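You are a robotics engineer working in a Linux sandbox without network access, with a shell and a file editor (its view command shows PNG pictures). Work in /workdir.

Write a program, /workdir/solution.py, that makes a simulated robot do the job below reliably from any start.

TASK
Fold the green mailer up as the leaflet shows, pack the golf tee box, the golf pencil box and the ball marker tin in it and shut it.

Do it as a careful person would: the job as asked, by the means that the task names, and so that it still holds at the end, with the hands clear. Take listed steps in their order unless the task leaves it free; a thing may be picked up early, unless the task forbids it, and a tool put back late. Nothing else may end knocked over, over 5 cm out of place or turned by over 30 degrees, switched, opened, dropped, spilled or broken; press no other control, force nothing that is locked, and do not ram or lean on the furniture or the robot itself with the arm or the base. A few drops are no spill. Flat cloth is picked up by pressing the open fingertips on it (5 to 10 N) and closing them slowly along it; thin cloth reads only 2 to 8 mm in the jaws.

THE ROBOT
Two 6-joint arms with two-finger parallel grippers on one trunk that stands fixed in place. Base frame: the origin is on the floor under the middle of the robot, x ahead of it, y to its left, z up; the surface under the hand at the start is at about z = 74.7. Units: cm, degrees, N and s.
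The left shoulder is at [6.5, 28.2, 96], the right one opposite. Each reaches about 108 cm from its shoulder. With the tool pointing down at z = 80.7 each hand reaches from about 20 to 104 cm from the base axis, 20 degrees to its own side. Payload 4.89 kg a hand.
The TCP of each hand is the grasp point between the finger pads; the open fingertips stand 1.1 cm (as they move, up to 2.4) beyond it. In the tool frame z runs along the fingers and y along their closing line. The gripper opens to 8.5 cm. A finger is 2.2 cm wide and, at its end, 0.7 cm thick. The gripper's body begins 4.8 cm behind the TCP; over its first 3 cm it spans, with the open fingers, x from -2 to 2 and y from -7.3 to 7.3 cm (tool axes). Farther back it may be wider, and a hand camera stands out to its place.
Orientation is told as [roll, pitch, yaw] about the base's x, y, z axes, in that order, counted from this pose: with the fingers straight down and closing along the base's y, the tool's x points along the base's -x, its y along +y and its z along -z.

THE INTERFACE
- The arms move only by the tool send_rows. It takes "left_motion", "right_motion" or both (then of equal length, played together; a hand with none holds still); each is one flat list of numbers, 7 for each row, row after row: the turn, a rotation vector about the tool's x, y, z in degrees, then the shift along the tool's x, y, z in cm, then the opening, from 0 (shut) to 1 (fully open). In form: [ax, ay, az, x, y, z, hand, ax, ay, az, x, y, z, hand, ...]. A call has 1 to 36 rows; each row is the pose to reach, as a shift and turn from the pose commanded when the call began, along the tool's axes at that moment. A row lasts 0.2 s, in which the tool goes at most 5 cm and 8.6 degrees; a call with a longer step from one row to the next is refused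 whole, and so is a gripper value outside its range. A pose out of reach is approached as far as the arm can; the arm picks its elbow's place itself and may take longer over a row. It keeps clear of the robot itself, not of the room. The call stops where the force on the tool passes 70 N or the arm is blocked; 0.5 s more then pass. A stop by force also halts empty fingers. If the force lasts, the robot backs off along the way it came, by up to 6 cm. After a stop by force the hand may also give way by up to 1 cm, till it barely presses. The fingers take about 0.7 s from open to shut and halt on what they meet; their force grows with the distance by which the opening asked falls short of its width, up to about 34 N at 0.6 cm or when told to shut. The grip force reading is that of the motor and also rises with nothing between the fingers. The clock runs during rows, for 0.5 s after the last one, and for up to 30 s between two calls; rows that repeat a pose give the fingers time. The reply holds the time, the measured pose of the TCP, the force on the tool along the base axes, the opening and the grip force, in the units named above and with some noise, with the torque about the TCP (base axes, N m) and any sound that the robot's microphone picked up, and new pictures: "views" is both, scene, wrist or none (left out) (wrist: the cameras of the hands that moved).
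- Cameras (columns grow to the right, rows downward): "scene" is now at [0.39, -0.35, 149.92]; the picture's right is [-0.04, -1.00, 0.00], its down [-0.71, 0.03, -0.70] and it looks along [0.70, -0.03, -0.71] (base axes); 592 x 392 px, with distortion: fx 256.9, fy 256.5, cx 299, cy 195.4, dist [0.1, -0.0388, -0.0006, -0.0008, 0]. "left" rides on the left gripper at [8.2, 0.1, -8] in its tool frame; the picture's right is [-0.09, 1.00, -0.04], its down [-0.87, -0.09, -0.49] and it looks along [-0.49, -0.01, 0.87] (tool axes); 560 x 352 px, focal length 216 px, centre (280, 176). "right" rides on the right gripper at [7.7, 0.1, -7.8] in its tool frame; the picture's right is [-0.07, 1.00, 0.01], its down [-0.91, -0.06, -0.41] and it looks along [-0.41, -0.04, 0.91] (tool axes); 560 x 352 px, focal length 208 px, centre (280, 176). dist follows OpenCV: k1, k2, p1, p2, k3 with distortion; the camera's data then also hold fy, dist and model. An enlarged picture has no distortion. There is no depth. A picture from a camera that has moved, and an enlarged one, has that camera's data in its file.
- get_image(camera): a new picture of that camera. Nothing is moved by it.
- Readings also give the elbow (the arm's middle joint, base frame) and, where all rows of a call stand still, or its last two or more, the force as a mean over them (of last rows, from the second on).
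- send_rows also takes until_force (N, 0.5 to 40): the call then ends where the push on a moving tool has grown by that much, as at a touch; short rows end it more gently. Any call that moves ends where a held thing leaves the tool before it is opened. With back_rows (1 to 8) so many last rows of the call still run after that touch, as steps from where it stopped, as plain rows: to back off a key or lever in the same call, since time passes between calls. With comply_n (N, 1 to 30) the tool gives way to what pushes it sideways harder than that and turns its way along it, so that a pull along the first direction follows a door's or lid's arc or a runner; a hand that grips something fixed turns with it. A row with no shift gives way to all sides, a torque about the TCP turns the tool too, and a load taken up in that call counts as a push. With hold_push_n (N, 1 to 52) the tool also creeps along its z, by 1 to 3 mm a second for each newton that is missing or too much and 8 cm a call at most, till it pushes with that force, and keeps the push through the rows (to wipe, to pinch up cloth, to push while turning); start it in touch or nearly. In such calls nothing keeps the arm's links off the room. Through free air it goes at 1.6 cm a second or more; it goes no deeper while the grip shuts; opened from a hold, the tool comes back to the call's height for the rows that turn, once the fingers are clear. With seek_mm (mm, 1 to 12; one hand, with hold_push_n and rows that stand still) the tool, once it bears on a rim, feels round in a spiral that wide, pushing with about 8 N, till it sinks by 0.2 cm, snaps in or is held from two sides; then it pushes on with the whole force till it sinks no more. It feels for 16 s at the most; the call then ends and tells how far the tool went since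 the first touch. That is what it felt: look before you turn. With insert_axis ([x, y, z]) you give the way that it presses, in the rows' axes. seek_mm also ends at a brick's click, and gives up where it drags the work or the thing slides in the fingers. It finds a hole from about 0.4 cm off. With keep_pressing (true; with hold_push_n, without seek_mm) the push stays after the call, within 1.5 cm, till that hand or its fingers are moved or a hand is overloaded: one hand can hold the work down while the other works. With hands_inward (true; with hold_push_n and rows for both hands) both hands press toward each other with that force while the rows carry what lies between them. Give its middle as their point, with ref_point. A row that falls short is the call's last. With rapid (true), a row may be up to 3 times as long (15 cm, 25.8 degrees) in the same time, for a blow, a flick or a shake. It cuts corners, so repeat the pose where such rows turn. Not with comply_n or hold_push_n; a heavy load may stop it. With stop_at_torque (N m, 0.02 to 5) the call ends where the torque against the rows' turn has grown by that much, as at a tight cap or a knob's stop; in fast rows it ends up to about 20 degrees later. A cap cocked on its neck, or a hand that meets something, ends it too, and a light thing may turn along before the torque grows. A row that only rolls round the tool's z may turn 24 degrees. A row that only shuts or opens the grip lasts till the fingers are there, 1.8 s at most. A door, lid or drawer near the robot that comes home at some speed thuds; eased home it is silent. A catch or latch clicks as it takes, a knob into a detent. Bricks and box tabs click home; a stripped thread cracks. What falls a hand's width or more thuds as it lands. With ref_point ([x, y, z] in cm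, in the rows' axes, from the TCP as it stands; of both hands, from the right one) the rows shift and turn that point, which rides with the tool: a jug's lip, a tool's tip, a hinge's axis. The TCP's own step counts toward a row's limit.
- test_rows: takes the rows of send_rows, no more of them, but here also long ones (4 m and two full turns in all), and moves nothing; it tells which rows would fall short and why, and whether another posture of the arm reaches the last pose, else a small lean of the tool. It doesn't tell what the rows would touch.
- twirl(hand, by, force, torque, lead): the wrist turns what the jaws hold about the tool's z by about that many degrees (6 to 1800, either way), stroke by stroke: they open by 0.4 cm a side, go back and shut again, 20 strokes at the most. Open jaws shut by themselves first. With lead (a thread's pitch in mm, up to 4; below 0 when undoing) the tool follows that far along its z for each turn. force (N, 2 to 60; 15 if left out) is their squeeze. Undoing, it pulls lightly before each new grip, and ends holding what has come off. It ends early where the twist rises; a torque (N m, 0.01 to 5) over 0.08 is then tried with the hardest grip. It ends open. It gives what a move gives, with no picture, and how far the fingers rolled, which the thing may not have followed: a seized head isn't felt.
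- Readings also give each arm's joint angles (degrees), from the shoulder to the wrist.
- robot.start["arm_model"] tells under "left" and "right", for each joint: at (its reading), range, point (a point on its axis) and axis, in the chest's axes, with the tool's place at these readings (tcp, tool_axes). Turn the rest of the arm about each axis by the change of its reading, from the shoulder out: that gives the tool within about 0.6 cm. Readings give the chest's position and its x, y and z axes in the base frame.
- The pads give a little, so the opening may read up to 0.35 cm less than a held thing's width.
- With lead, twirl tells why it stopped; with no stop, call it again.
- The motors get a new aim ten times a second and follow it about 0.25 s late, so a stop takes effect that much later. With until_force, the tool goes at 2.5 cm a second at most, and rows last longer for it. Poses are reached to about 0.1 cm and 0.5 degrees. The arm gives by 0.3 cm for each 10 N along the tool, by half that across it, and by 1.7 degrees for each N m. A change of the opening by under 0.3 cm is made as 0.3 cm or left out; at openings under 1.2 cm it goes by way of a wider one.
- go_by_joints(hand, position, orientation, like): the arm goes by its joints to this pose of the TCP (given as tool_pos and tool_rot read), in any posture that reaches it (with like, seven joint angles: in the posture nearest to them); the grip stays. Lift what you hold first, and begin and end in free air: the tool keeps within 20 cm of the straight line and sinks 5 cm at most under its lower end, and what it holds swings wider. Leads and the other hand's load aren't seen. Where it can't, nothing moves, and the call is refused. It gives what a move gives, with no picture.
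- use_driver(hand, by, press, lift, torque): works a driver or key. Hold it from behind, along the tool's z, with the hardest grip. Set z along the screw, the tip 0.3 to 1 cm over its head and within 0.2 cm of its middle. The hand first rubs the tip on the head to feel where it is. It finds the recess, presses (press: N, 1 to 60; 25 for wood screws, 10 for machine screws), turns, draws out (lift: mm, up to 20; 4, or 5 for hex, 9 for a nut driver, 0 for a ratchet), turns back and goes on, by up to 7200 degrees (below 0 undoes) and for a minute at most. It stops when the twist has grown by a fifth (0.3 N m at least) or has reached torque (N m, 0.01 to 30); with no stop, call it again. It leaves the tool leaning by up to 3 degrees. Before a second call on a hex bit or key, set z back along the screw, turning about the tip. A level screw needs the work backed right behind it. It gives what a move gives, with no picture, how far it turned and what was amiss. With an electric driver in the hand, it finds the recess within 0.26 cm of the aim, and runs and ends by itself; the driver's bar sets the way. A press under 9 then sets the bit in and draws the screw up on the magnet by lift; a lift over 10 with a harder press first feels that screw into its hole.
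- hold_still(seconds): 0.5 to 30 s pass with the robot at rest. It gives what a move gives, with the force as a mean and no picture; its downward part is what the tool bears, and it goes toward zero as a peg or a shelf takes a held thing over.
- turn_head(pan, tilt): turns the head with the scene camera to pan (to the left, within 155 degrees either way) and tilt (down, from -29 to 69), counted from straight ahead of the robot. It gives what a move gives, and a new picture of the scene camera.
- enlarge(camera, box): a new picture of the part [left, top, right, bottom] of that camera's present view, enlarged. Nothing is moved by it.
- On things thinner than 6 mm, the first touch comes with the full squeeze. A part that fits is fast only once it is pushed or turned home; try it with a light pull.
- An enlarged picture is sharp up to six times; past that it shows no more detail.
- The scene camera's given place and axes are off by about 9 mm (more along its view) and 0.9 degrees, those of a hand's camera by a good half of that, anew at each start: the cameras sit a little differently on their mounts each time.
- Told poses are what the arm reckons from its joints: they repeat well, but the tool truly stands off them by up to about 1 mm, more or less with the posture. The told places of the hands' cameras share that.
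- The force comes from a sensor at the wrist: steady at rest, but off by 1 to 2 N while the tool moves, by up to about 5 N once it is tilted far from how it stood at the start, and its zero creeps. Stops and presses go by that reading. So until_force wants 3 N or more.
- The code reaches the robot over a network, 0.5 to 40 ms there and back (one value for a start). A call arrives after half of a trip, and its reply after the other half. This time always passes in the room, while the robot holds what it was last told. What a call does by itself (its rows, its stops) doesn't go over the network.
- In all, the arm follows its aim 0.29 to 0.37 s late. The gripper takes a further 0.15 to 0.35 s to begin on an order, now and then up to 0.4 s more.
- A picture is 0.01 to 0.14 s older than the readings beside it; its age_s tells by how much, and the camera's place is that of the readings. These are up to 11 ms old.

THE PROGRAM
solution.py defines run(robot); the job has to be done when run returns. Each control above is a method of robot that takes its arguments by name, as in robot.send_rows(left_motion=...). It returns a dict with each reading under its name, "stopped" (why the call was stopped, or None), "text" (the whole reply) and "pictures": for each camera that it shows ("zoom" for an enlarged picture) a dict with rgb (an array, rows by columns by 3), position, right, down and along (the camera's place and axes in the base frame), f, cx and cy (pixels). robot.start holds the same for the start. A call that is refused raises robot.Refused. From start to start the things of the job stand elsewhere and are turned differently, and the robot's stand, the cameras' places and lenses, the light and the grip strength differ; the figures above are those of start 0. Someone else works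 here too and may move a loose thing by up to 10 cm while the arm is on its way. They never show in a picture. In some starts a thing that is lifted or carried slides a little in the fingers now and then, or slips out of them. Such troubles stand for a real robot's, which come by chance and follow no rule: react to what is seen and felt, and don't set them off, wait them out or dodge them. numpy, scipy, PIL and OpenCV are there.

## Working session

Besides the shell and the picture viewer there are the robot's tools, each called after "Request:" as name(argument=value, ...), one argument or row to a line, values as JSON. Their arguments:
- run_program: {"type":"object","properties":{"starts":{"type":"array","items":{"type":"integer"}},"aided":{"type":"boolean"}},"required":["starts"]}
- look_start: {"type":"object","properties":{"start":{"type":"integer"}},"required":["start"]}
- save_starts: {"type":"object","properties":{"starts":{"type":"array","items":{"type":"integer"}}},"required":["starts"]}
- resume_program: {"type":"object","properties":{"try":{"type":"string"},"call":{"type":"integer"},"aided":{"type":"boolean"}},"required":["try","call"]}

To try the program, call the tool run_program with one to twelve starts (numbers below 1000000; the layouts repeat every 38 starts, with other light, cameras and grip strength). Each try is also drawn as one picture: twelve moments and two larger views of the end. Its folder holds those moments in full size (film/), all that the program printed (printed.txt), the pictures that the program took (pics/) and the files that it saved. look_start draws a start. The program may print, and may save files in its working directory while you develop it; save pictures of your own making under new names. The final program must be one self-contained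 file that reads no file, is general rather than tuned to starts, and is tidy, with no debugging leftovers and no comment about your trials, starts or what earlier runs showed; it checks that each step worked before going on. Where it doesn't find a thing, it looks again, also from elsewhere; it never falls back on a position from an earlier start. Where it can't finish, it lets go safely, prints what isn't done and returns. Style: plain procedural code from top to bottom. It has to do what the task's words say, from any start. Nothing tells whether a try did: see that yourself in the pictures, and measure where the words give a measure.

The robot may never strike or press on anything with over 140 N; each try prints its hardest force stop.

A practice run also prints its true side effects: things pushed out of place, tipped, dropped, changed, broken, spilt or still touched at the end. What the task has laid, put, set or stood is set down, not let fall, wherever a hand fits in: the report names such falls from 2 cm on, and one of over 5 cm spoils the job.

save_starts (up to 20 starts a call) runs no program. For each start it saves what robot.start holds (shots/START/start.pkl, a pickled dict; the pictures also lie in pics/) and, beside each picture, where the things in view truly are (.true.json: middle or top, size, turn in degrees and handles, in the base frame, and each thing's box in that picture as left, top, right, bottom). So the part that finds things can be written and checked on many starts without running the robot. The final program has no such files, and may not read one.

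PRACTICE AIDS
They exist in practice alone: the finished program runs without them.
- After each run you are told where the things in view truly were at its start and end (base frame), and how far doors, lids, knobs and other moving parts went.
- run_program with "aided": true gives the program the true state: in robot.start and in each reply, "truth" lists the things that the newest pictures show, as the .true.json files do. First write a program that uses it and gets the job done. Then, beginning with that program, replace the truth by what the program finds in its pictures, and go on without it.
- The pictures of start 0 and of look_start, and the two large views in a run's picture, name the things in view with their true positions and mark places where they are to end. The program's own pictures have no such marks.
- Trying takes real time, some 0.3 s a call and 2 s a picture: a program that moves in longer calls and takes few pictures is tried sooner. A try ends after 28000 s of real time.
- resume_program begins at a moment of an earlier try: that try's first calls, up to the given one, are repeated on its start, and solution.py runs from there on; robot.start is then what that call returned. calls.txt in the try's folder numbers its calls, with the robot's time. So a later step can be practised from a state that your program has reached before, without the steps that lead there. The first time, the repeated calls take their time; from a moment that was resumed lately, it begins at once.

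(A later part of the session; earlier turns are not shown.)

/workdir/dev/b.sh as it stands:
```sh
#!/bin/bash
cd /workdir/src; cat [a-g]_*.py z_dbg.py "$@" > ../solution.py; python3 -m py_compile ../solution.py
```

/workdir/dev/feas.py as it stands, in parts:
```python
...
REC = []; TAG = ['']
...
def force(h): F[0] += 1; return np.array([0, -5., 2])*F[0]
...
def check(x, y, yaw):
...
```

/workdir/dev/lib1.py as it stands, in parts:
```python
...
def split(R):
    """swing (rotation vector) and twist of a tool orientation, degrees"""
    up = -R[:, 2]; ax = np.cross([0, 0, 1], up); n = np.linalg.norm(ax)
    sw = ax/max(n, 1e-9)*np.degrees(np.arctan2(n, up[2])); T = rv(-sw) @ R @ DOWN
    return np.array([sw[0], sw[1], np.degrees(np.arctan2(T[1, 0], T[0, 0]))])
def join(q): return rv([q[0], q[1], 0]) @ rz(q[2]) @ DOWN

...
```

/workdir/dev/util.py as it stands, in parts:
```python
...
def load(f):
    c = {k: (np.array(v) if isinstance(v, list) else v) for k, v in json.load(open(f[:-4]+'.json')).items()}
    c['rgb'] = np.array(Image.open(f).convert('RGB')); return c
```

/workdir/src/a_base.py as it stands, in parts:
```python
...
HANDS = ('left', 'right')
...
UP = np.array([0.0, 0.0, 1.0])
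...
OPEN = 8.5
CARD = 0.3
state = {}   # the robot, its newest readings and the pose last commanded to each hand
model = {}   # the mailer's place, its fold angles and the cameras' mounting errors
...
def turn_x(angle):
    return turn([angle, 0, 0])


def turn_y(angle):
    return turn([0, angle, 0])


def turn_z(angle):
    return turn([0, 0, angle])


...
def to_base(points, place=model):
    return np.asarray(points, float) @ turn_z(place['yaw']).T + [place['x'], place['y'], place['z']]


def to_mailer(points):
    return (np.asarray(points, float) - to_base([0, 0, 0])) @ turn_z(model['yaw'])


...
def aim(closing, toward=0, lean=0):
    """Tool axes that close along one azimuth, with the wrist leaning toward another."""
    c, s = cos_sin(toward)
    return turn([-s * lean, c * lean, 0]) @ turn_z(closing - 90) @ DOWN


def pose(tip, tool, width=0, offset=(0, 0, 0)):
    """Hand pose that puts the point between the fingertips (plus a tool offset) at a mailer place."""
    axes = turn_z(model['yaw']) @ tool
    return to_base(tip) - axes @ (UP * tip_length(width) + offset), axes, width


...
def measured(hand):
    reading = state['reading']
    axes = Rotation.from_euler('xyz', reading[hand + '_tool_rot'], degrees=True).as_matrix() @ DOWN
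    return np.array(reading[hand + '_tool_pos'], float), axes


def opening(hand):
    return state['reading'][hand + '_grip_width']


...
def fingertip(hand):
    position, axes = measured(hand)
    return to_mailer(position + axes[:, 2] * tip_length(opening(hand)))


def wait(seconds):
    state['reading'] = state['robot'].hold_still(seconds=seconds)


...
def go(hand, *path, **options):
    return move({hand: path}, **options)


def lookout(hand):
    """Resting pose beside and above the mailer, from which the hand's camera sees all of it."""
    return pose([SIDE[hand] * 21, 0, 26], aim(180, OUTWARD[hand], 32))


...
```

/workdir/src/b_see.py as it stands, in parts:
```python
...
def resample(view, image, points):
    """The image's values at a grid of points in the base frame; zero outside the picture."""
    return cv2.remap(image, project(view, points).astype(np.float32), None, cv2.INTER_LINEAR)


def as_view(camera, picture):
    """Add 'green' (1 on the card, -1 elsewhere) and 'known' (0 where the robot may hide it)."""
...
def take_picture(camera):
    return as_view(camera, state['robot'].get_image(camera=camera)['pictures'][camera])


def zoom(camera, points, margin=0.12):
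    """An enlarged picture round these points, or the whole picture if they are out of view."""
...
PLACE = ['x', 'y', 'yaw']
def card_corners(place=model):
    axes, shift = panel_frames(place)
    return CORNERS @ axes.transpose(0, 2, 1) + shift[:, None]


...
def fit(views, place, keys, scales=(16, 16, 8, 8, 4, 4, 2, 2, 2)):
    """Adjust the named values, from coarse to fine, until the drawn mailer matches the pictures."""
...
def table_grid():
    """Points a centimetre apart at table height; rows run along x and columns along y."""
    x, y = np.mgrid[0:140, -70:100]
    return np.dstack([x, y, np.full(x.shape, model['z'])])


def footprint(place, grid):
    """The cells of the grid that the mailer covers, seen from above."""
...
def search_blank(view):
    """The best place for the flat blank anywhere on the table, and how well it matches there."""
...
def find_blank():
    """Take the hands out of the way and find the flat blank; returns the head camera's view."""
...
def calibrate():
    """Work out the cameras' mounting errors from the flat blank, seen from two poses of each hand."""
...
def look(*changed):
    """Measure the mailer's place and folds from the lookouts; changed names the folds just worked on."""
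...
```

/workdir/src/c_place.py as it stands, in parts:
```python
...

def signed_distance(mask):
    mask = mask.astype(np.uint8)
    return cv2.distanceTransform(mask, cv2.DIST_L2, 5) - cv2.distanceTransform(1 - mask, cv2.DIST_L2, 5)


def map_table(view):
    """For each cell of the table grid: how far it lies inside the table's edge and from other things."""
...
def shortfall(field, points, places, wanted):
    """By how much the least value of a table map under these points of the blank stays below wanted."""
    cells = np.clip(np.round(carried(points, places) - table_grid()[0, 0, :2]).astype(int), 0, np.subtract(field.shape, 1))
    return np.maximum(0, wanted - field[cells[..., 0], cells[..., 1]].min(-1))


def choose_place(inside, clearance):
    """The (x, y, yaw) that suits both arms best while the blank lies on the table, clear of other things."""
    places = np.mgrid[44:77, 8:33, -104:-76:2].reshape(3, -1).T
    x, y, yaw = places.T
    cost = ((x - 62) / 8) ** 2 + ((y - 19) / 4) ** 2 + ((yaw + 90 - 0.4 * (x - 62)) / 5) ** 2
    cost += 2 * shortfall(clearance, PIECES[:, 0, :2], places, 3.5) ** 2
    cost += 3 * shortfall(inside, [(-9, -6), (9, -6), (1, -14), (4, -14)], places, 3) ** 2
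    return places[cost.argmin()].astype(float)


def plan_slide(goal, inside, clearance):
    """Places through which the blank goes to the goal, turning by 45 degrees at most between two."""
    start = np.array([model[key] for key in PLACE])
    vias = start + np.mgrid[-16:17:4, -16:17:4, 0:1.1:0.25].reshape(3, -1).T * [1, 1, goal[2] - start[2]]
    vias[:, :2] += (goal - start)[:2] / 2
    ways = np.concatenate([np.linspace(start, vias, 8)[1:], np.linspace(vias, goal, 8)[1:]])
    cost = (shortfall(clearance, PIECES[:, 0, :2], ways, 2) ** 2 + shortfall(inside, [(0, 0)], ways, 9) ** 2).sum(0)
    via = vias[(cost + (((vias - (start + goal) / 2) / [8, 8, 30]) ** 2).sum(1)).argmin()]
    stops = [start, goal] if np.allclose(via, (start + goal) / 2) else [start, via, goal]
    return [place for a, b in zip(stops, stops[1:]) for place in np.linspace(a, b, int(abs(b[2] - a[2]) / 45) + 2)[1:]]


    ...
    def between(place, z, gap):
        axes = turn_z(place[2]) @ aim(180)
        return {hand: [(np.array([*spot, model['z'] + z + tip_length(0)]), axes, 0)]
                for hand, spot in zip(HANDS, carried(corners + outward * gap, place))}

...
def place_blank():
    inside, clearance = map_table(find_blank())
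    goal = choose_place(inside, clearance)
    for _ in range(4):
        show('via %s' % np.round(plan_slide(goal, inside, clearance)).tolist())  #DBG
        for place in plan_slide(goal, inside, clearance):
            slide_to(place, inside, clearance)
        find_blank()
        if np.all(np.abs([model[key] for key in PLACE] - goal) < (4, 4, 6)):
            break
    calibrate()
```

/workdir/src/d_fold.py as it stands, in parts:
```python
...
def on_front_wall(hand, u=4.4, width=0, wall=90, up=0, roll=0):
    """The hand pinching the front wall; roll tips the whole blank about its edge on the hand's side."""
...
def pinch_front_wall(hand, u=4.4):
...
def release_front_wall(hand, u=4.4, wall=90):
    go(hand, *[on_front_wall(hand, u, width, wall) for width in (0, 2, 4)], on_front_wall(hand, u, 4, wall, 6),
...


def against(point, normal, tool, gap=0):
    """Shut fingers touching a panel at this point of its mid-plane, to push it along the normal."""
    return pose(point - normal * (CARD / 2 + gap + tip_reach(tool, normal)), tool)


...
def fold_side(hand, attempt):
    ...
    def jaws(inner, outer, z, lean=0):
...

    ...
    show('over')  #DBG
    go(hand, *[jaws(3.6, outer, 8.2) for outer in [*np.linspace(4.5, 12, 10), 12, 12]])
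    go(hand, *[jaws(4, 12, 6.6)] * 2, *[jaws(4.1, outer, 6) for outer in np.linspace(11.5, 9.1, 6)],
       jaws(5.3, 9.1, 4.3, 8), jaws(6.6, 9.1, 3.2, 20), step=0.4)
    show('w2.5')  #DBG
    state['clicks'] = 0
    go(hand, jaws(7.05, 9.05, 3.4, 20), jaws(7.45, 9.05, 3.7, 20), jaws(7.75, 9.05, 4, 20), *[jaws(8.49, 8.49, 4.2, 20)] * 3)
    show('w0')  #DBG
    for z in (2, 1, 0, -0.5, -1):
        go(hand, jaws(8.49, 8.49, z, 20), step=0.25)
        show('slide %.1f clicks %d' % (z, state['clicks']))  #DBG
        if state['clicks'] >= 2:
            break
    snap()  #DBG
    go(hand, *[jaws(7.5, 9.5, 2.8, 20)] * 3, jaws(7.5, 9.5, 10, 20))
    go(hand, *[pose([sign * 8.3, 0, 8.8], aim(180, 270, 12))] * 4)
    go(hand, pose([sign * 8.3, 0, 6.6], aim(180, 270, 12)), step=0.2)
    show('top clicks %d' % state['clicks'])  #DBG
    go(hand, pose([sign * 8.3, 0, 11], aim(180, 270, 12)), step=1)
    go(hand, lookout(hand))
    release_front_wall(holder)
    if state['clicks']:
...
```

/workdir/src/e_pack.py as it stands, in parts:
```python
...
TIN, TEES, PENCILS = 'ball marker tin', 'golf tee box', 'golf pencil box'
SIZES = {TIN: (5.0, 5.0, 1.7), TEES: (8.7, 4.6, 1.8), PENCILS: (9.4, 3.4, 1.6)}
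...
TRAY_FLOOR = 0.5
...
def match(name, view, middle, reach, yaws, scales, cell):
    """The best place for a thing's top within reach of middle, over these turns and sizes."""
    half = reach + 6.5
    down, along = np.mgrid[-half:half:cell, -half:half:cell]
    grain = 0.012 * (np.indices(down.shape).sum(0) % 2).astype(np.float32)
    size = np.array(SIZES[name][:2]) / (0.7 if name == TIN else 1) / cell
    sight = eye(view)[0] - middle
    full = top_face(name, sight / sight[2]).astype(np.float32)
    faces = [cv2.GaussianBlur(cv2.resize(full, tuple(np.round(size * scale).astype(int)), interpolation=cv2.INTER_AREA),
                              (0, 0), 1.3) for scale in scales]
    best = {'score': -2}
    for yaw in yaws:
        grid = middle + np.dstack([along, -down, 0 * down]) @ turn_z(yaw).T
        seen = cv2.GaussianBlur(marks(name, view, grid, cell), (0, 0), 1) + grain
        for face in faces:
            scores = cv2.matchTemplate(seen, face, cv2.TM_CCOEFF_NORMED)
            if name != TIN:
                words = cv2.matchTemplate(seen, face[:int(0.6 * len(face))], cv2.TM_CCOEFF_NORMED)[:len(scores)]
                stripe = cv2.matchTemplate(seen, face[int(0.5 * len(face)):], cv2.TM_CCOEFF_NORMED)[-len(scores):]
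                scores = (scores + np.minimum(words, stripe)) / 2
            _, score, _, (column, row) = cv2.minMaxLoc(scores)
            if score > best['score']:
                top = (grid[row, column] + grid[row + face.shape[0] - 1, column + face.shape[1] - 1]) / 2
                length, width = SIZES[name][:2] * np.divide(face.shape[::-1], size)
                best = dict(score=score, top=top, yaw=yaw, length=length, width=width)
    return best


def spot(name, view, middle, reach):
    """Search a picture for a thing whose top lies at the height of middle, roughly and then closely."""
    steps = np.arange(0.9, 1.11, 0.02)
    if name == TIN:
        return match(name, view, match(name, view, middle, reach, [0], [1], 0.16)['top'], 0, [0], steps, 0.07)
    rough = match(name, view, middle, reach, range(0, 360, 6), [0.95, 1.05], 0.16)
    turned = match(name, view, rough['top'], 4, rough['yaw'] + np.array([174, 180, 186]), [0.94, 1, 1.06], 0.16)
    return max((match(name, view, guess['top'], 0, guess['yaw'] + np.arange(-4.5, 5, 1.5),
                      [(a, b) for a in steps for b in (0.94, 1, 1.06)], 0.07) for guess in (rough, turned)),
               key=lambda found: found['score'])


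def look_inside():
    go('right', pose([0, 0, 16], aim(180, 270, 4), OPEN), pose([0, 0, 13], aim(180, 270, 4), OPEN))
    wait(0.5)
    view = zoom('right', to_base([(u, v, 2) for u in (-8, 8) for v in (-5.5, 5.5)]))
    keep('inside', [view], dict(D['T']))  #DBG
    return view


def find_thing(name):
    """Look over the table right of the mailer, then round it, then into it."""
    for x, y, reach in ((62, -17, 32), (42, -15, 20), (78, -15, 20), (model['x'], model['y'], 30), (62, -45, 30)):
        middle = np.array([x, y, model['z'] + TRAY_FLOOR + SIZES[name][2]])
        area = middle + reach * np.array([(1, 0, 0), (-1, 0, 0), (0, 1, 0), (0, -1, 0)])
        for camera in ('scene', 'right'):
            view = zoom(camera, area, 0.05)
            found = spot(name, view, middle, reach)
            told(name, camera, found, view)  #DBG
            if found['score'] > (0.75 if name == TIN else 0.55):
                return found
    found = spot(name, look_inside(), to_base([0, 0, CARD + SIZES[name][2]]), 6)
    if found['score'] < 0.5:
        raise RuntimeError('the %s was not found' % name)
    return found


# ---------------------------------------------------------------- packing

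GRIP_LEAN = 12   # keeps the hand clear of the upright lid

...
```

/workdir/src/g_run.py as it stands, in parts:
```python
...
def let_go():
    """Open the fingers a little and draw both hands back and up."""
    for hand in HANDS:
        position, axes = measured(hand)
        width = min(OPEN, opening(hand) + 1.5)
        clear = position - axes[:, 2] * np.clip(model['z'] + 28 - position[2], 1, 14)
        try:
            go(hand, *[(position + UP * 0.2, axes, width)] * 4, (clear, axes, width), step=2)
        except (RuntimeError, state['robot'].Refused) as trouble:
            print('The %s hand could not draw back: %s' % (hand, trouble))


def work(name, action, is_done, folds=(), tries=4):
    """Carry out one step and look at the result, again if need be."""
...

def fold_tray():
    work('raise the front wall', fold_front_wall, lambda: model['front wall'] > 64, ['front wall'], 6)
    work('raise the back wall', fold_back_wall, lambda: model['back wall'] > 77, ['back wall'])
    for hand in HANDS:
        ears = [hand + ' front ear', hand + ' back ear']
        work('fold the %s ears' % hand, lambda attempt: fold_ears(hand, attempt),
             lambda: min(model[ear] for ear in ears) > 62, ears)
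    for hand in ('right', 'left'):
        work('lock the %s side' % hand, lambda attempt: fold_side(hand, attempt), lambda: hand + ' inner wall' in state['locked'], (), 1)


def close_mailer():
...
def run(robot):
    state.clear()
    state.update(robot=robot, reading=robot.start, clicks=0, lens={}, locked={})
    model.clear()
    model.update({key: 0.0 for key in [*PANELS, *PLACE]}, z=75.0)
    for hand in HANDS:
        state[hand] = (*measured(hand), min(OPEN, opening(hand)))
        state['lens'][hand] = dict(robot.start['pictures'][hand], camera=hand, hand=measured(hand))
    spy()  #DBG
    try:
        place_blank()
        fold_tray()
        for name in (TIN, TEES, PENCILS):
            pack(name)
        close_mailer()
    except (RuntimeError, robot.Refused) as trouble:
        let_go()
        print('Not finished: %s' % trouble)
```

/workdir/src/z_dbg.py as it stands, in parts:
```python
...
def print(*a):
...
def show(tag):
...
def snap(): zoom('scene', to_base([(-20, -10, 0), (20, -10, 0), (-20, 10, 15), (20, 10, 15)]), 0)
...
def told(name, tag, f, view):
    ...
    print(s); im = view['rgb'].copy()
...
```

View /workdir/pics/s.png

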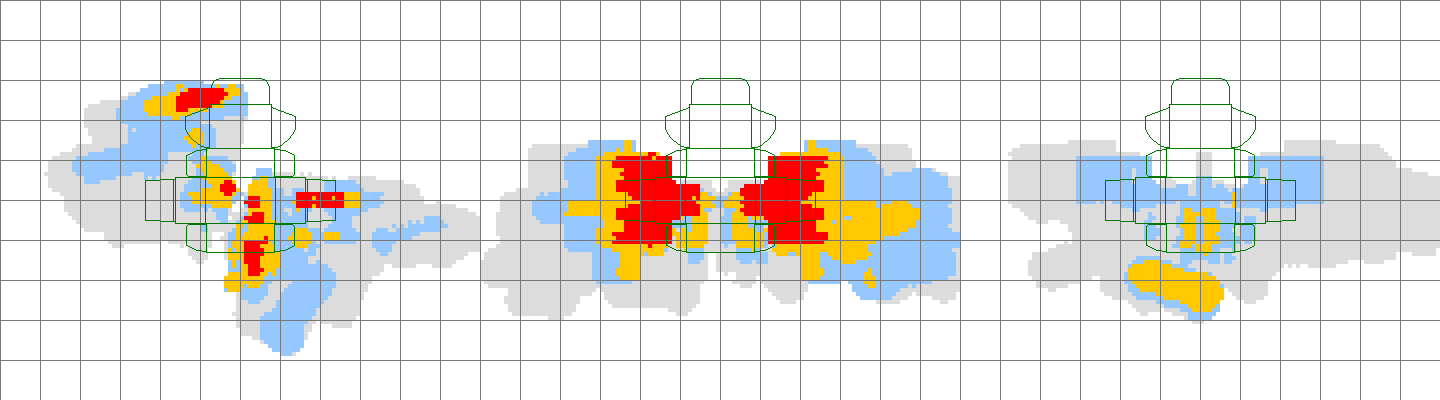

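```bash
cd /workdir/dev && cat > feas2.py <<'E'
import sys
exec(open('feas.py').read().split("if __name__")[0])
def at(u, v, z, width=0, roll=0, finger=0): return pose([u, v, z], turn_x(12) @ turn_y(roll) @ aim(180), width, (0, -finger * width / 2, 0))
for p in (at(1, 2, .8, 5), at(2.4, 2, .95, 3.4, -29, -1), at(-2.6, .2, .95, 3.4, 29, 1), at(0, 2, 12), pose([0, 0, 16], aim(180, 270, 4), OPEN)): REC.append(('pack', lookout('left'), p))
ALL = REC[:]
for g, tags in {'ears+sides': ('ears', 'side'), 'lid': ('wing', 'tuck', 'lid', 'pack')}.items():
    REC[:] = [r for r in ALL if r[0].startswith(tags)]
    for yaw in (-100, -90, -80):
        print(g, 'yaw', yaw, ' x=46..76')
        for y in (33, 26, 19, 12, 5):
            print('%2d' % y, ' '.join('%s%3.0f %-6s' % min(((k, *v) for k, v in check(x, y, yaw).items()), key=lambda e: e[1]) for x in range(46, 77, 6)))
E
time python3 feas2.py
```

```text
ears+sides yaw -100  x=46..76
33 N -5 earsrL T  0 earsrR T  0 earsrR D  0 siderR D -1 siderR D -1 earslL
26 N -5 earsrL T  0 earsrR T  1 earsrR T  1 earsrR T  1 earsrR D -1 siderR
19 N -4 siderR T  1 earsrR T  1 earsrR T  1 earsrR T  1 earsrR T  1 earsrR
12 N -9 earsrR N -3 earsrR T  2 earsrR T  2 earsrR T  2 earsrR T  2 earsrR
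 5 N-13 earsrR N -7 earsrR N -0 earsrR T  3 earsrR T  3 earsrR T  3 earsrR
ears+sides yaw -90  x=46..76
33 N -7 earsrL N -1 earsrL T  1 earsrR D  0 siderR D -1 siderR D -1 earslR
26 N -7 earsrL N -1 earsrL T  2 earsrR T  2 earsrR D  1 siderR D -1 siderR
19 N -5 earsrL N  1 earsrL T  2 earsrR T  2 earsrR T  3 earsrR D  2 siderR
12 N -4 earsrR N  2 earslL T  3 earslL T  3 earslL T  3 earslL T  3 earslL
 5 N -5 earslL N  1 earslL T  3 earslL T  3 earslL T  3 earslL T  3 earslL
ears+sides yaw -80  x=46..76
33 N -9 earsrL N -3 earsrL T  2 earsrR D -1 siderR D -1 siderR D -1 earslR
26 N -8 earsrL N -2 earsrL T  3 earslL T  3 earslL D  1 siderR D -1 siderR
19 N -8 earslL N -3 earslL T  3 earslL T  3 earslL T  3 earslL D  1 siderR
12 N-11 earslL N -5 earslL N  1 earslL T  3 earslL T  3 earslL T  3 earslL
 5 N-13 earslL N -6 earslL N  0 earslL T  3 earslL T  3 earslL T  3 earslL
lid yaw -100  x=46..76
33 N-13 tuckL  N -6 tuckL  D -1 packR  D -1 packR  D -1 winglR D -1 winglR
26 N -9 tuckL  N -3 tuckL  D -1 packR  D -1 packR  D -1 packR  D -1 packR 
19 N -3 tuckL  T  1 tuckL  T  1 tuckL  T  1 tuckL  D -1 packR  D -1 packR 
12 N  0 wingrR T  1 tuckL  T  1 tuckL  T  1 tuckL  T  1 tuckL  D -1 packR 
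 5 N -1 wingrR T  1 tuckL  T  1 tuckL  T  1 tuckL  T  1 tuckL  D  1 tuckL 
lid yaw -90  x=46..76
33 N-11 tuckL  N -5 tuckL  D -1 packR  D -1 packR  D -1 winglR D -1 winglR
26 N -6 tuckL  N -1 tuckL  D  1 packR  D -1 packR  D -1 packR  D -1 packR 
19 N -2 wingrL T  1 tuckL  T  1 tuckL  T  1 tuckL  D -1 packR  D -1 packR 
12 T  1 tuckL  T  1 tuckL  T  1 tuckL  T  1 tuckL  T  1 tuckL  D  0 packR 
 5 T  1 tuckL  T  1 tuckL  T  1 tuckL  T  1 tuckL  T  1 tuckL  D  1 tuckL 
lid yaw -80  x=46..76
33 N -8 tuckL  N -2 tuckL  D -1 packR  D -1 packR  D -1 winglR D -1 wingrR
26 N -5 wingrL N  1 wingrL T  1 tuckL  D -1 packR  D -1 packR  D -1 wingrR
19 N -3 winglL T  1 tuckL  T  1 tuckL  T  1 tuckL  D  1 packR  D -1 packR 
12 N -3 winglL T  1 tuckL  T  1 tuckL  T  1 tuckL  T  1 tuckL  T  1 tuckL 
 5 N -2 winglL T  1 tuckL  T  1 tuckL  T  1 tuckL  T  1 tuckL  D  1 tuckL 
real	0m14.784s
user	0m14.913s
sys	0m0.043s
```

```bash
cd /workdir && python3 - <<'E'
p='src/e_pack.py'; s=open(p).read()
s=s.replace('''    """The best place for a thing's top within reach of middle, over these turns and sizes."""''','''    """The best place for a thing's top near middle for each of these turns and sizes, the best one first."""''')
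s=s.replace("    best = {'score': -2}\n","    places = []\n")
s=s.replace('''            if score > best['score']:
                top = (grid[row, column] + grid[row + face.shape[0] - 1, column + face.shape[1] - 1]) / 2
                length, width = SIZES[name][:2] * np.divide(face.shape[::-1], size)
                best = dict(score=score, top=top, yaw=yaw, length=length, width=width)
    return best
''','''            top = (grid[row, column] + grid[row + face.shape[0] - 1, column + face.shape[1] - 1]) / 2
            length, width = SIZES[name][:2] * np.divide(face.shape[::-1], size)
            places.append(dict(score=score, top=top, yaw=yaw, length=length, width=width))
    return sorted(places, key=lambda place: -place['score'])
''')
a=s.index('def spot(')
s=s[:a]+'''def spot(name, view, middle, reach):
    """Search a picture for a thing whose top lies at the height of middle; None if it is not there."""
    steps = np.arange(0.9, 1.11, 0.02)
    if name == TIN:
        found = match(name, view, match(name, view, middle, reach, [0], [1], 0.16)[0]['top'], 0, [0], steps, 0.07)[0]
    else:
        guesses = match(name, view, middle, reach, range(0, 360, 6), [0.95, 1.05], 0.16)[:8]
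        guesses += match(name, view, guesses[0]['top'], 4, guesses[0]['yaw'] + np.array([174, 180, 186]), [0.95, 1.05], 0.16)[:1]
        found = max((match(name, view, guess['top'], 0, guess['yaw'] + np.array([-2, 2]), steps[1::2], 0.1)[0]
                     for guess in guesses), key=lambda guess: guess['score'])
        found = match(name, view, found['top'], 0, found['yaw'] + np.arange(-3, 4, 1.5),
                      [(a, b) for a in steps for b in (0.94, 1, 1.06)], 0.07)[0]
    told(name, view['camera'], found, view)  #DBG
    return found if found['score'] > (0.78 if name == TIN else 0.6) else None


def spot_near(name, camera, middle, reach):
    area = middle + (reach + 5) * np.array([(1, 0, 0), (-1, 0, 0), (0, 1, 0), (0, -1, 0)])
    return spot(name, zoom(camera, area, 0), middle, reach)


def spot_inside(name):
    """Look into the mailer for a thing on its floor or on top of another thing."""
    for v in (0, 1.5):
        go('right', *[pose([0, v, z], aim(180, 270, 4 + 4 * v), OPEN) for z in (16, 13 - 2 * v)])
        wait(0.5)
        view = zoom('right', to_base([(u, v, 2) for u in (-8, 8) for v in (-5.5, 5.5)]))
        for layer in (0, 1.7):
            found = spot(name, view, to_base([0, 0, CARD + layer + SIZES[name][2]]), 6)
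            if found and is_inside(found):
                return found
    return None


def is_inside(found):
    return np.all(np.abs(to_mailer(found['top'])[:2]) < (8, 5.5))


def find_thing(name):
    """Look where things were last seen and all over the table, with the head and then from the hand."""
    height = model['z'] + TRAY_FLOOR + SIZES[name][2]
    last = state['seen'].get(name) or state['seen'].get(TIN)
    areas = [(*last['top'][:2], 16)] if last else []
    areas += [(62, -17, 28), (*to_base([14, 0, 0])[:2], 20), (42, -15, 18), (82, -15, 18), (62, -45, 25)]
    for camera in ('scene', 'right'):
        for x, y, reach in areas:
            if camera == 'right':
                go('right', (np.array([x - 3, y, height + 28]), turn_z(-90) @ aim(180, 270, 25), OPEN))
                wait(0.5)
            found = spot_near(name, camera, np.array([x, y, height]), reach)
            if found and not is_inside(found):
                state['seen'][name] = found
                return found
    raise RuntimeError('the %s was not found' % name)


# ---------------------------------------------------------------- packing

GRIP_LEAN = 12   # keeps the hand clear of the upright lid


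def choose_grip(name, found, attempt):
    """The heading of the wrist and the shift along the thing that leave the fingers most room."""
    def merit(grip):
        heading, shift = grip
        fingers = np.array([(shift + along, side * (found['width'] / 2 + 1.3), 0) for along in (-1.1, 0, 1.1) for side in (-1, 1)])
        fingers = found['top'] + fingers @ turn_z(model['yaw'] + heading).T
        room = [(np.abs((fingers - other['top']) @ turn_z(other['yaw']))[:, :2] - (other['length'] / 2, other['width'] / 2)).max(1).min()
                for key, other in state['seen'].items() if key != name]
        change = (0, 0, 1, -1)[attempt % 4]
        return min(room + [0.8]) - abs(heading - 270 - 50 * change) / 300 - abs(shift - (name == PENCILS) - change) / 10

    if name == TIN:
        return max(((heading, 0) for heading in range(180, 361, 15)), key=merit)
    return max((((found['yaw'] - model['yaw']) % 180 + 180, shift) for shift in np.arange(-1.5, 2.1, 0.5)), key=merit)


def holds_thing():
    return opening('right') > max(1.2, state['right'][2] + 0.08) and state['reading']['right_grasp_force'] > 2


def pick_up(name, found, attempt):
    """Take a thing gently across its width, after a last look from close by; returns how it is held."""
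    def over(z, width):
        tip = to_mailer(found['top']) + turn_z(heading) @ [shift, 0, z]
        return pose(tip, aim(heading - 90, heading, GRIP_LEAN), width)

    heading, shift = choose_grip(name, found, attempt)
    for height, reach in () if is_inside(found) else ((14, 12), (4, 5), (4, 5), (4, 5)):
        go('right', over(height, OPEN))
        wait(0.5)
        seen = spot_near(name, 'right', found['top'], reach) or spot_near(name, 'scene', found['top'], 12)
        if not seen and height < 10:
            raise RuntimeError('the %s is no longer there' % name)
        if seen:
            moved = np.linalg.norm(seen['top'] - found['top'])
            found = state['seen'][name] = seen
            if height < 10 and moved < 1:
                heading += 0 if name == TIN else (found['yaw'] - model['yaw'] - heading + 90) % 180 - 90
                break
            heading, shift = choose_grip(name, found, attempt)
    width = max(found['width'], SIZES[name][1]) + 1.2
    go('right', *[over(max(4, fingertip('right')[2] - 3), width)] * 4, over(1.5, width))
    go('right', over(0.5 - SIZES[name][2], width), step=0.4, until_force=5)
    depth = to_mailer(found['top'])[2] - fingertip('right')[2]
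    if depth < 0.6:
        raise RuntimeError('the fingers did not get down beside the %s' % name)
    # The cartons bear little, so the jaws close a millimetre more each time until they lag behind.
    for grip in np.arange(SIZES[name][1] + 0.2, SIZES[name][1] - 1, -0.1):
        go('right', *[over(-depth, grip + 0.6)] * 3, *[over(-depth, grip)] * 2)
        if opening('right') > grip + 0.21:
            break
    held = dict(width=opening('right'), grip=grip, depth=depth, shift=shift)
    show('gripped %.2f %.1fN h%.0f s%.1f' % (depth, state['reading']['right_grasp_force'], heading, shift))  #DBG
    if not holds_thing():
        raise RuntimeError('the %s is not between the fingers' % name)
    go('right', over(1.5, grip), step=1)
    return held


def stow(name, held):
    """Set the thing down in the mailer. The tin is pushed to the right, the tees to the left, and the pencils go between."""
    def at(u, v, z, width=held['grip'], roll=0, finger=0):
        tool = turn_x(GRIP_LEAN) @ turn_y(roll) @ aim(180)
        return pose([u, v, z], tool, width, (0, -finger * width / 2, 0))

    def carry(*path, **options):
        go('right', *path, **options)
        if not holds_thing():
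            raise RuntimeError('the %s slipped out of the fingers' % name)

    side = {TIN: 1, TEES: -1, PENCILS: 0}[name]
    u = side * 1.1 or np.clip(to_mailer((state['seen'][TEES]['top'] + state['seen'][TIN]['top']) / 2)[0], -1.5, 1.5)
    middle = 1.7 if name == TIN else 0
    v = middle - held['shift']
    floor = CARD + SIZES[name][2] - held['depth']
    start = fingertip('right')
    if not is_inside(state['seen'][name]):
        if start[0] > 24:
            carry(at(22, np.clip(start[1], -8, 0), start[2]), at(17, v - 1, 9.5), step=2)
        else:
            carry((state['right'][0] + UP * (9.5 - start[2]), *state['right'][1:]), step=2)
        carry(at(u, v, 9.5), step=2)
        found = name != TIN and spot(name, take_picture('right'), to_base([u, middle, 9.7 + held['depth']]), 2)
        slid = to_mailer(found['top'])[1] - middle if found else 0
        if abs(slid) > 0.5:
            v = np.clip(v - slid, -2.2, 1.9)
    for change in (0, 0.5, -0.5):
        carry(*[at(u, v + change, min(9, fingertip('right')[2] + 0.8))] * 2, step=1)
        carry(at(u, v + change, floor - 0.4), step=0.4, until_force=4)
        z = fingertip('right')[2]
        show('down %.2f/%.2f u %.2f v %.2f' % (z, floor, u, v))  #DBG
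        if z < floor + 0.9:
            break
    if z > floor + 4:
        raise RuntimeError('the %s does not go into the mailer' % name)
    v, width = v + change, held['width'] + 0.5
    go('right', *[at(u, v, z, width)] * 4)
    if side and z < floor + 0.9:
        # The inner finger pushes; the hand rolls so that the outer one rises over the thing.
        edges = np.linspace(u - side * width / 2, side * (7.35 - held['width']), 8)
        widths = [width, width, *np.linspace(width, 3.4, 6)]
        go('right', *[at(edge, middle, CARD + 0.65, w, -side * np.degrees(np.arcsin(rise / w)), -side)
                      for edge, w, rise in zip(edges, widths, [0.5, 1.1] + [1.65] * 6)], step=0.4, spin=4)
        show('pushed')  #DBG
        u, v, width = 0, middle, 3.4
        go('right', at(u, v, 4, width, -side * 10), step=1)
    go('right', at(u, v, max(4, z), width), at(u, v, 12, width), step=1.5)


def pack(name):
    found = None
    for attempt in range(6):
        show('== pack %s %d' % (name, attempt))  #DBG
        try:
            stow(name, pick_up(name, found or find_thing(name), attempt))
            set_down = True
        except RuntimeError as trouble:
            print('pack the %s: %s' % (name, trouble))
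            show('TROUBLE'); snap()  #DBG
            let_go()
            look()
            set_down = False
        found = spot_inside(name)
        look()
        if found:
            state['seen'][name] = found
            u, v, _ = to_mailer(found['top'])
            askew = 0 if name == TIN else abs((found['yaw'] - model['yaw']) % 180 - 90)
            if set_down or attempt > 3 or abs(u) > 1.8 or abs(v) > 2.3 or askew > 15:
                return
    raise RuntimeError('could not pack the ' + name)

'''
open(p,'w').write(s)

p='src/g_run.py'; s=open(p).read()
s=s.replace('''    """Open the fingers a little and draw both hands back and up."""
    for hand in HANDS:
        position, axes = measured(hand)
        width = min(OPEN, opening(hand) + 1.5)
        clear = position - axes[:, 2] * np.clip(model['z'] + 28 - position[2], 1, 14)
        try:
''','''    """Set down what is held, open the fingers a little and draw both hands back and up."""
    for hand in HANDS:
        try:
            if hand == 'right' and holds_thing():
                go(hand, (state[hand][0] - UP * fingertip(hand)[2], *state[hand][1:]), step=0.4, until_force=4)
            position, axes = measured(hand)
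            width = min(OPEN, opening(hand) + 1.2)
            clear = position - axes[:, 2] * np.clip(model['z'] + 28 - position[2], 1, 14)
''')
s=s.replace("lens={}, locked={})","lens={}, locked={}, seen={})")
s=s.replace('''        for name in (TIN, TEES, PENCILS):
            pack(name)
''','''        for name in SIZES:
            find_thing(name)
        for name in SIZES:
            pack(name)
''')
s=s.replace('''    for hand in HANDS:
        ears =''','''    make_room('sides')
    for hand in HANDS:
        ears =''')
s=s.replace('''state['locked'], (), 1)
''','''state['locked'], (), 1)
    make_room('lid')
''')
s=s.replace('''def fold_tray():''','''def make_room(stage):
    """Move the mailer to where the next steps suit the arms and clear the other things."""
    goal = choose_place(stage)

    def is_there():
        return place_cost(stage, [model[key] for key in PLACE]) < place_cost(stage, goal) + 1

    if not is_there():
        work('move the mailer', lambda attempt: drag_to(goal),
             lambda: is_there() or np.hypot(model['x'] - goal[0], model['y'] - goal[1]) < 1.5)


def fold_tray():''')
open(p,'w').write(s)

p='src/c_place.py'; s=open(p).read()
a=s.index('def choose_place'); b=s.index('def plan_slide')
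s=s[:a]+'''def place_cost(stage, places):
    """How ill each (x, y, yaw) suits a stage of the work: for the arms, the other things and the table's edge."""
    best, leeway, room, footing = STAGES[stage]
    inside, clearance = state['map']
    offset = np.array(places, float) - best
    offset[..., 2] -= 0.4 * offset[..., 0]
    border = np.linspace(room, np.roll(room, 1, 0), 8).reshape(-1, 2)
    return (((offset / leeway) ** 2).sum(-1) + 2 * shortfall(clearance, border, places, 3) ** 2
            + 3 * shortfall(inside, footing, places, 3) ** 2)


def choose_place(stage):
    places = np.mgrid[44:77, 0:37, -104:-75:2].reshape(3, -1).T.astype(float)
    cost = place_cost(stage, places)
    if stage != 'walls':
        outline = to_mailer(card_corners()[:, ::2].reshape(-1, 3))
        for way in np.linspace([model[key] for key in PLACE], places, 6)[1:-1]:
            cost += shortfall(state['map'][1], np.unique(outline[outline[:, 2] < 3, :2].round(), axis=0), way, 1.5) ** 2
    return places[cost.argmin()]


'''+s[b:]
s=s.replace('''def signed_distance''','''# For each stage of the work: the (x, y, yaw) that suits the arms best, its leeway,
# the outline that card and hands need on the table, and the points that must lie on the table.
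STAGES = {
    'walls': ((62, 19, -90), (8, 4, 5),
              [(14, -13), (24, -5), (26, 0), (24, 5), (14, 7), (14, 21), (7, 31), (-7, 31), (-24, 25), (-24, -5), (-14, -13)],
              [(-9, -6), (9, -6), (1, -14), (4, -14)]),
    'sides': ((60, 17, -88), (6, 6, 5),
              [(25, -11), (25, 11), (18, 15), (-30, 13), (-36, -2), (-25, -11)],
              [(-12, -7), (12, -7)]),
    'lid': ((60, 12, -90), (6, 5, 5),
            [(12, -9), (12, 15), (-28, 12), (-28, -9)],
            [(-9, -7), (9, -7)])}


def signed_distance''')
s=s.replace('''    inside, clearance = map_table(find_blank())
    goal = choose_place(inside, clearance)
''','''    inside, clearance = state['map'] = map_table(find_blank())
    goal = choose_place('walls')
''')
s=s.replace('''    calibrate()
''','''    calibrate()
    state['map'] = map_table(state['lens']['scene'])
''')
open(p,'w').write(s)

p='src/d_fold.py'; s=open(p).read()
s=s.replace('''def against(point''','''def drag_to(goal):
    """Slide the mailer over the table by its front wall."""
    hand = 'left' if model['y'] + goal[1] > 30 and model['x'] + goal[0] > 110 else 'right'
    wall = pinch_front_wall(hand, 2.6)
    path = []
    for place in np.linspace([model[key] for key in PLACE], goal, 6):
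        model.update(zip(PLACE, place))
        path.append(on_front_wall(hand, 2.6, wall=wall))
    go(hand, *path, step=1)
    show('dragged')  #DBG
    release_front_wall(hand, 2.6, wall)


def against(point''')
open(p,'w').write(s)
E
cd dev; cat > t2.py <<'E'
import pickle, time
from PIL import Image
for f in 'a_base', 'b_see', 'c_place': exec(open('../src/%s.py' % f).read())
ims = []
for n in range(20):
    s = pickle.load(open('/workdir/shots/%d/start.pkl' % n, 'rb')); t = time.time()
    v = as_view('scene', s['pictures']['scene']); model.clear(); model['z'] = 75
    q, p = search_blank(v); model.update(fit([v], p, PLACE, (4, 2, 2)))
    ins, cl = state['map'] = map_table(v); out = [n, [round(model[k]) for k in PLACE]]; G = table_grid(); ms = [(ins > 0, (0, 0, 255)), (cl < 0, (255, 0, 0))]
    for st, col, f in (('walls', (255, 0, 255), {}), ('sides', (255, 255, 255), {'front wall': 90, 'back wall': 90}), ('lid', (0, 0, 0), {h+k: 90 for h in HANDS for k in (' outer wall', ' wall top', ' inner wall', ' front ear', ' back ear')})):
        model.update(f); g = choose_place(st); c0 = place_cost(st, [model[k] for k in PLACE]); c1 = place_cost(st, g)
        if c0 > c1+1: model.update(zip(PLACE, g))
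        out += ['%s %.0f>%.0f' % (g.astype(int).tolist(), c0, c1)]; ms.append((footprint(model, G), col))
    print(*out, '%.1f' % (time.time()-t))
    im = resample(v, v['rgb'], G); K = lambda a: cv2.resize(a.astype('u1'), None, fx=2.5, fy=2.5, interpolation=cv2.INTER_NEAREST); im = K(im)
    for m, c in ms: im[cv2.Canny(K(m)*255, 100, 200) > 0] = c
    ims.append(im[::-1, ::-1][25:320, 40:360])
Image.fromarray(np.vstack([np.hstack(ims[i:i+5]) for i in range(0, 20, 5)])).save('/workdir/pics/s.png')
E
python3 t2.py
```

```text
0 [73, 22, -119] [68, 20, -88] 95>1 [63, 19, -88] 2>0 [61, 12, -90] 2>0 0.5
1 [38, 14, -73] [47, 20, -96] 61>4 [60, 17, -88] 5>0 [60, 12, -90] 1>0 0.5
2 [67, 23, -86] [63, 21, -92] 4>1 [60, 22, -86] 10>1 [60, 12, -90] 5>0 0.5
3 [68, 25, -95] [68, 25, -92] 18>9 [63, 29, -86] 56>4 [62, 17, -90] 12>1 0.4
4 [68, 25, -107] [69, 21, -76] 176>14 [68, 23, -88] 17>3 [64, 11, -88] 7>0 0.6
5 [40, 24, -102] [50, 28, -96] 87>7 [65, 19, -84] 7>1 [60, 15, -90] 3>0 0.6
6 [79, 18, -76] [67, 19, -88] 7>0 [69, 19, -84] 36>2 [62, 12, -90] 4>0 0.5
7 [78, 23, -130] [73, 19, -78] 132>24 [75, 21, -84] 50>7 [70, 9, -88] 9>3 0.4
8 [74, 25, -48] [66, 19, -88] 91>0 [60, 17, -88] 1>0 [60, 12, -90] 1>0 0.4
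9 [37, 20, -105] [44, 29, -96] 23>19 [53, 21, -92] 11>2 [53, 12, -94] 5>1 0.5
10 [41, 27, -98] [45, 27, -94] 27>9 [50, 36, -94] 113>15 [60, 24, -90] 26>6 0.5
11 [69, 29, -82] [65, 19, -88] 16>0 [59, 18, -88] 51>0 [60, 12, -90] 2>0 0.5
12 [72, 24, -118] [70, 22, -88] 43>2 [63, 22, -86] 12>1 [64, 12, -88] 5>0 0.5
13 [53, 28, -138] [48, 20, -94] 171>3 [60, 17, -88] 4>0 [60, 12, -90] 1>0 0.5
14 [51, 21, -159] [51, 19, -94] 171>2 [60, 17, -88] 3>0 [60, 12, -90] 1>0 0.5
15 [81, 27, -171] [69, 19, -86] 326>1 [72, 19, -84] 14>4 [63, 10, -88] 6>1 0.5
16 [74, 29, -73] [65, 26, -88] 65>3 [61, 25, -88] 3>2 [60, 12, -90] 7>0 0.5
17 [72, 16, -150] [73, 21, -84] 183>2 [76, 17, -80] 85>7 [69, 16, -88] 9>3 0.6
18 [49, 23, -129] [55, 20, -94] 50>1 [61, 19, -88] 2>0 [60, 12, -90] 2>0 0.5
19 [48, 21, -80] [47, 21, -98] 15>4 [60, 22, -88] 14>1 [60, 12, -90] 4>0 0.5
```

View /workdir/pics/s.png

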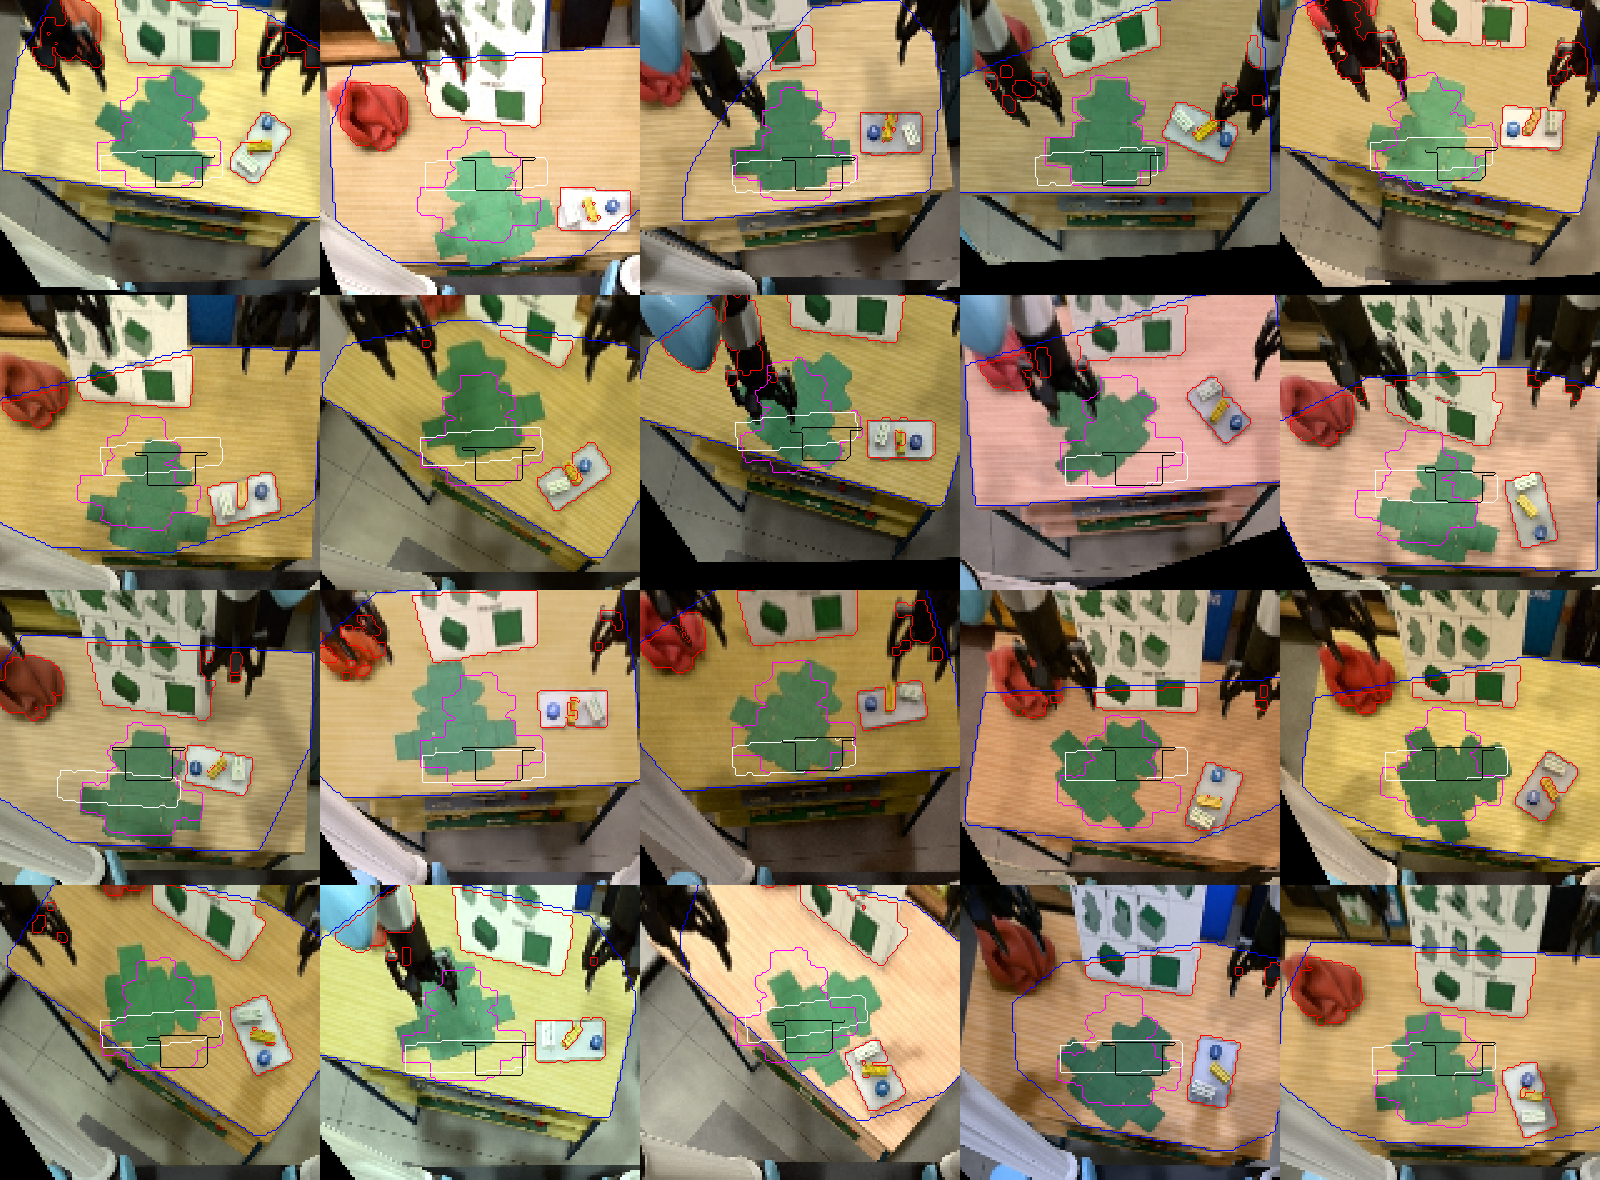

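```bash
cd /workdir && python3 - <<'E'
p='src/c_place.py'; s=open(p).read()
s=s.replace("[(12, -9), (12, 15), (-28, 12), (-28, -9)]","[(15, -11), (19, 15), (-28, 12), (-28, -9)]")
s=s.replace("np.mgrid[44:77,","np.mgrid[43:77,")
open(p,'w').write(s)
p='src/e_pack.py'; s=open(p).read()
s=s.replace("range(180, 361, 15)","range(225, 405, 15)").replace("(found['yaw'] - model['yaw']) % 180 + 180, shift)","(found['yaw'] - model['yaw'] - 45) % 180 + 225, shift)")
open(p,'w').write(s)
p='src/d_fold.py'; s=open(p).read()
s=s.replace('''    for z in (2, 1, 0, -0.5, -1):
        go(hand, jaws(8.49, 8.49, z, 20), step=0.25)
        show('slide %.1f clicks %d' % (z, state['clicks']))  #DBG
        if state['clicks'] >= 2:
            break
''','''    slack = 0
    for z in (2, 1.2, 0.6, 0, -0.5, -1):
        go(hand, jaws(8.49 - slack, 8.49 + slack, z, 20), step=0.25)
        show('slide %.1f' % z)  #DBG
        heavy = np.linalg.norm(force(hand)) > 54
        if state['clicks'] >= 2 or heavy and slack:
            break
        if heavy:
            slack = 0.22
''')
open(p,'w').write(s)
E
dev/b.sh; cat > dev/sum.py <<'E'
import sys, glob, re
for d in sorted(glob.glob('/workdir/runs/%s*' % sys.argv[1]), key=lambda d: int(d.split('start')[1])):
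    L = open(d+'/log.txt').read().split('\n'); print('###', d[14:], open(d+'/printed.txt').read()[-400:].strip())
    for i, l in enumerate(L):
        if re.search(r'^== .* [1-9] #|TROUBLE|STOP|Not fin|^(pack|raise|fold|lock|shut|move) the|>>', l) and 'click' not in l and not re.search(r'short by 0\.\d cm and [01]\.0', l): print('  ', re.sub(r'out of reach.*\(row \d+:| \(1 is at the shoulder\)', '', l)[:150])
    print('  end:', [l for l in L if l.startswith('look')][-1][:120])
E
```

```text
(no output)
```

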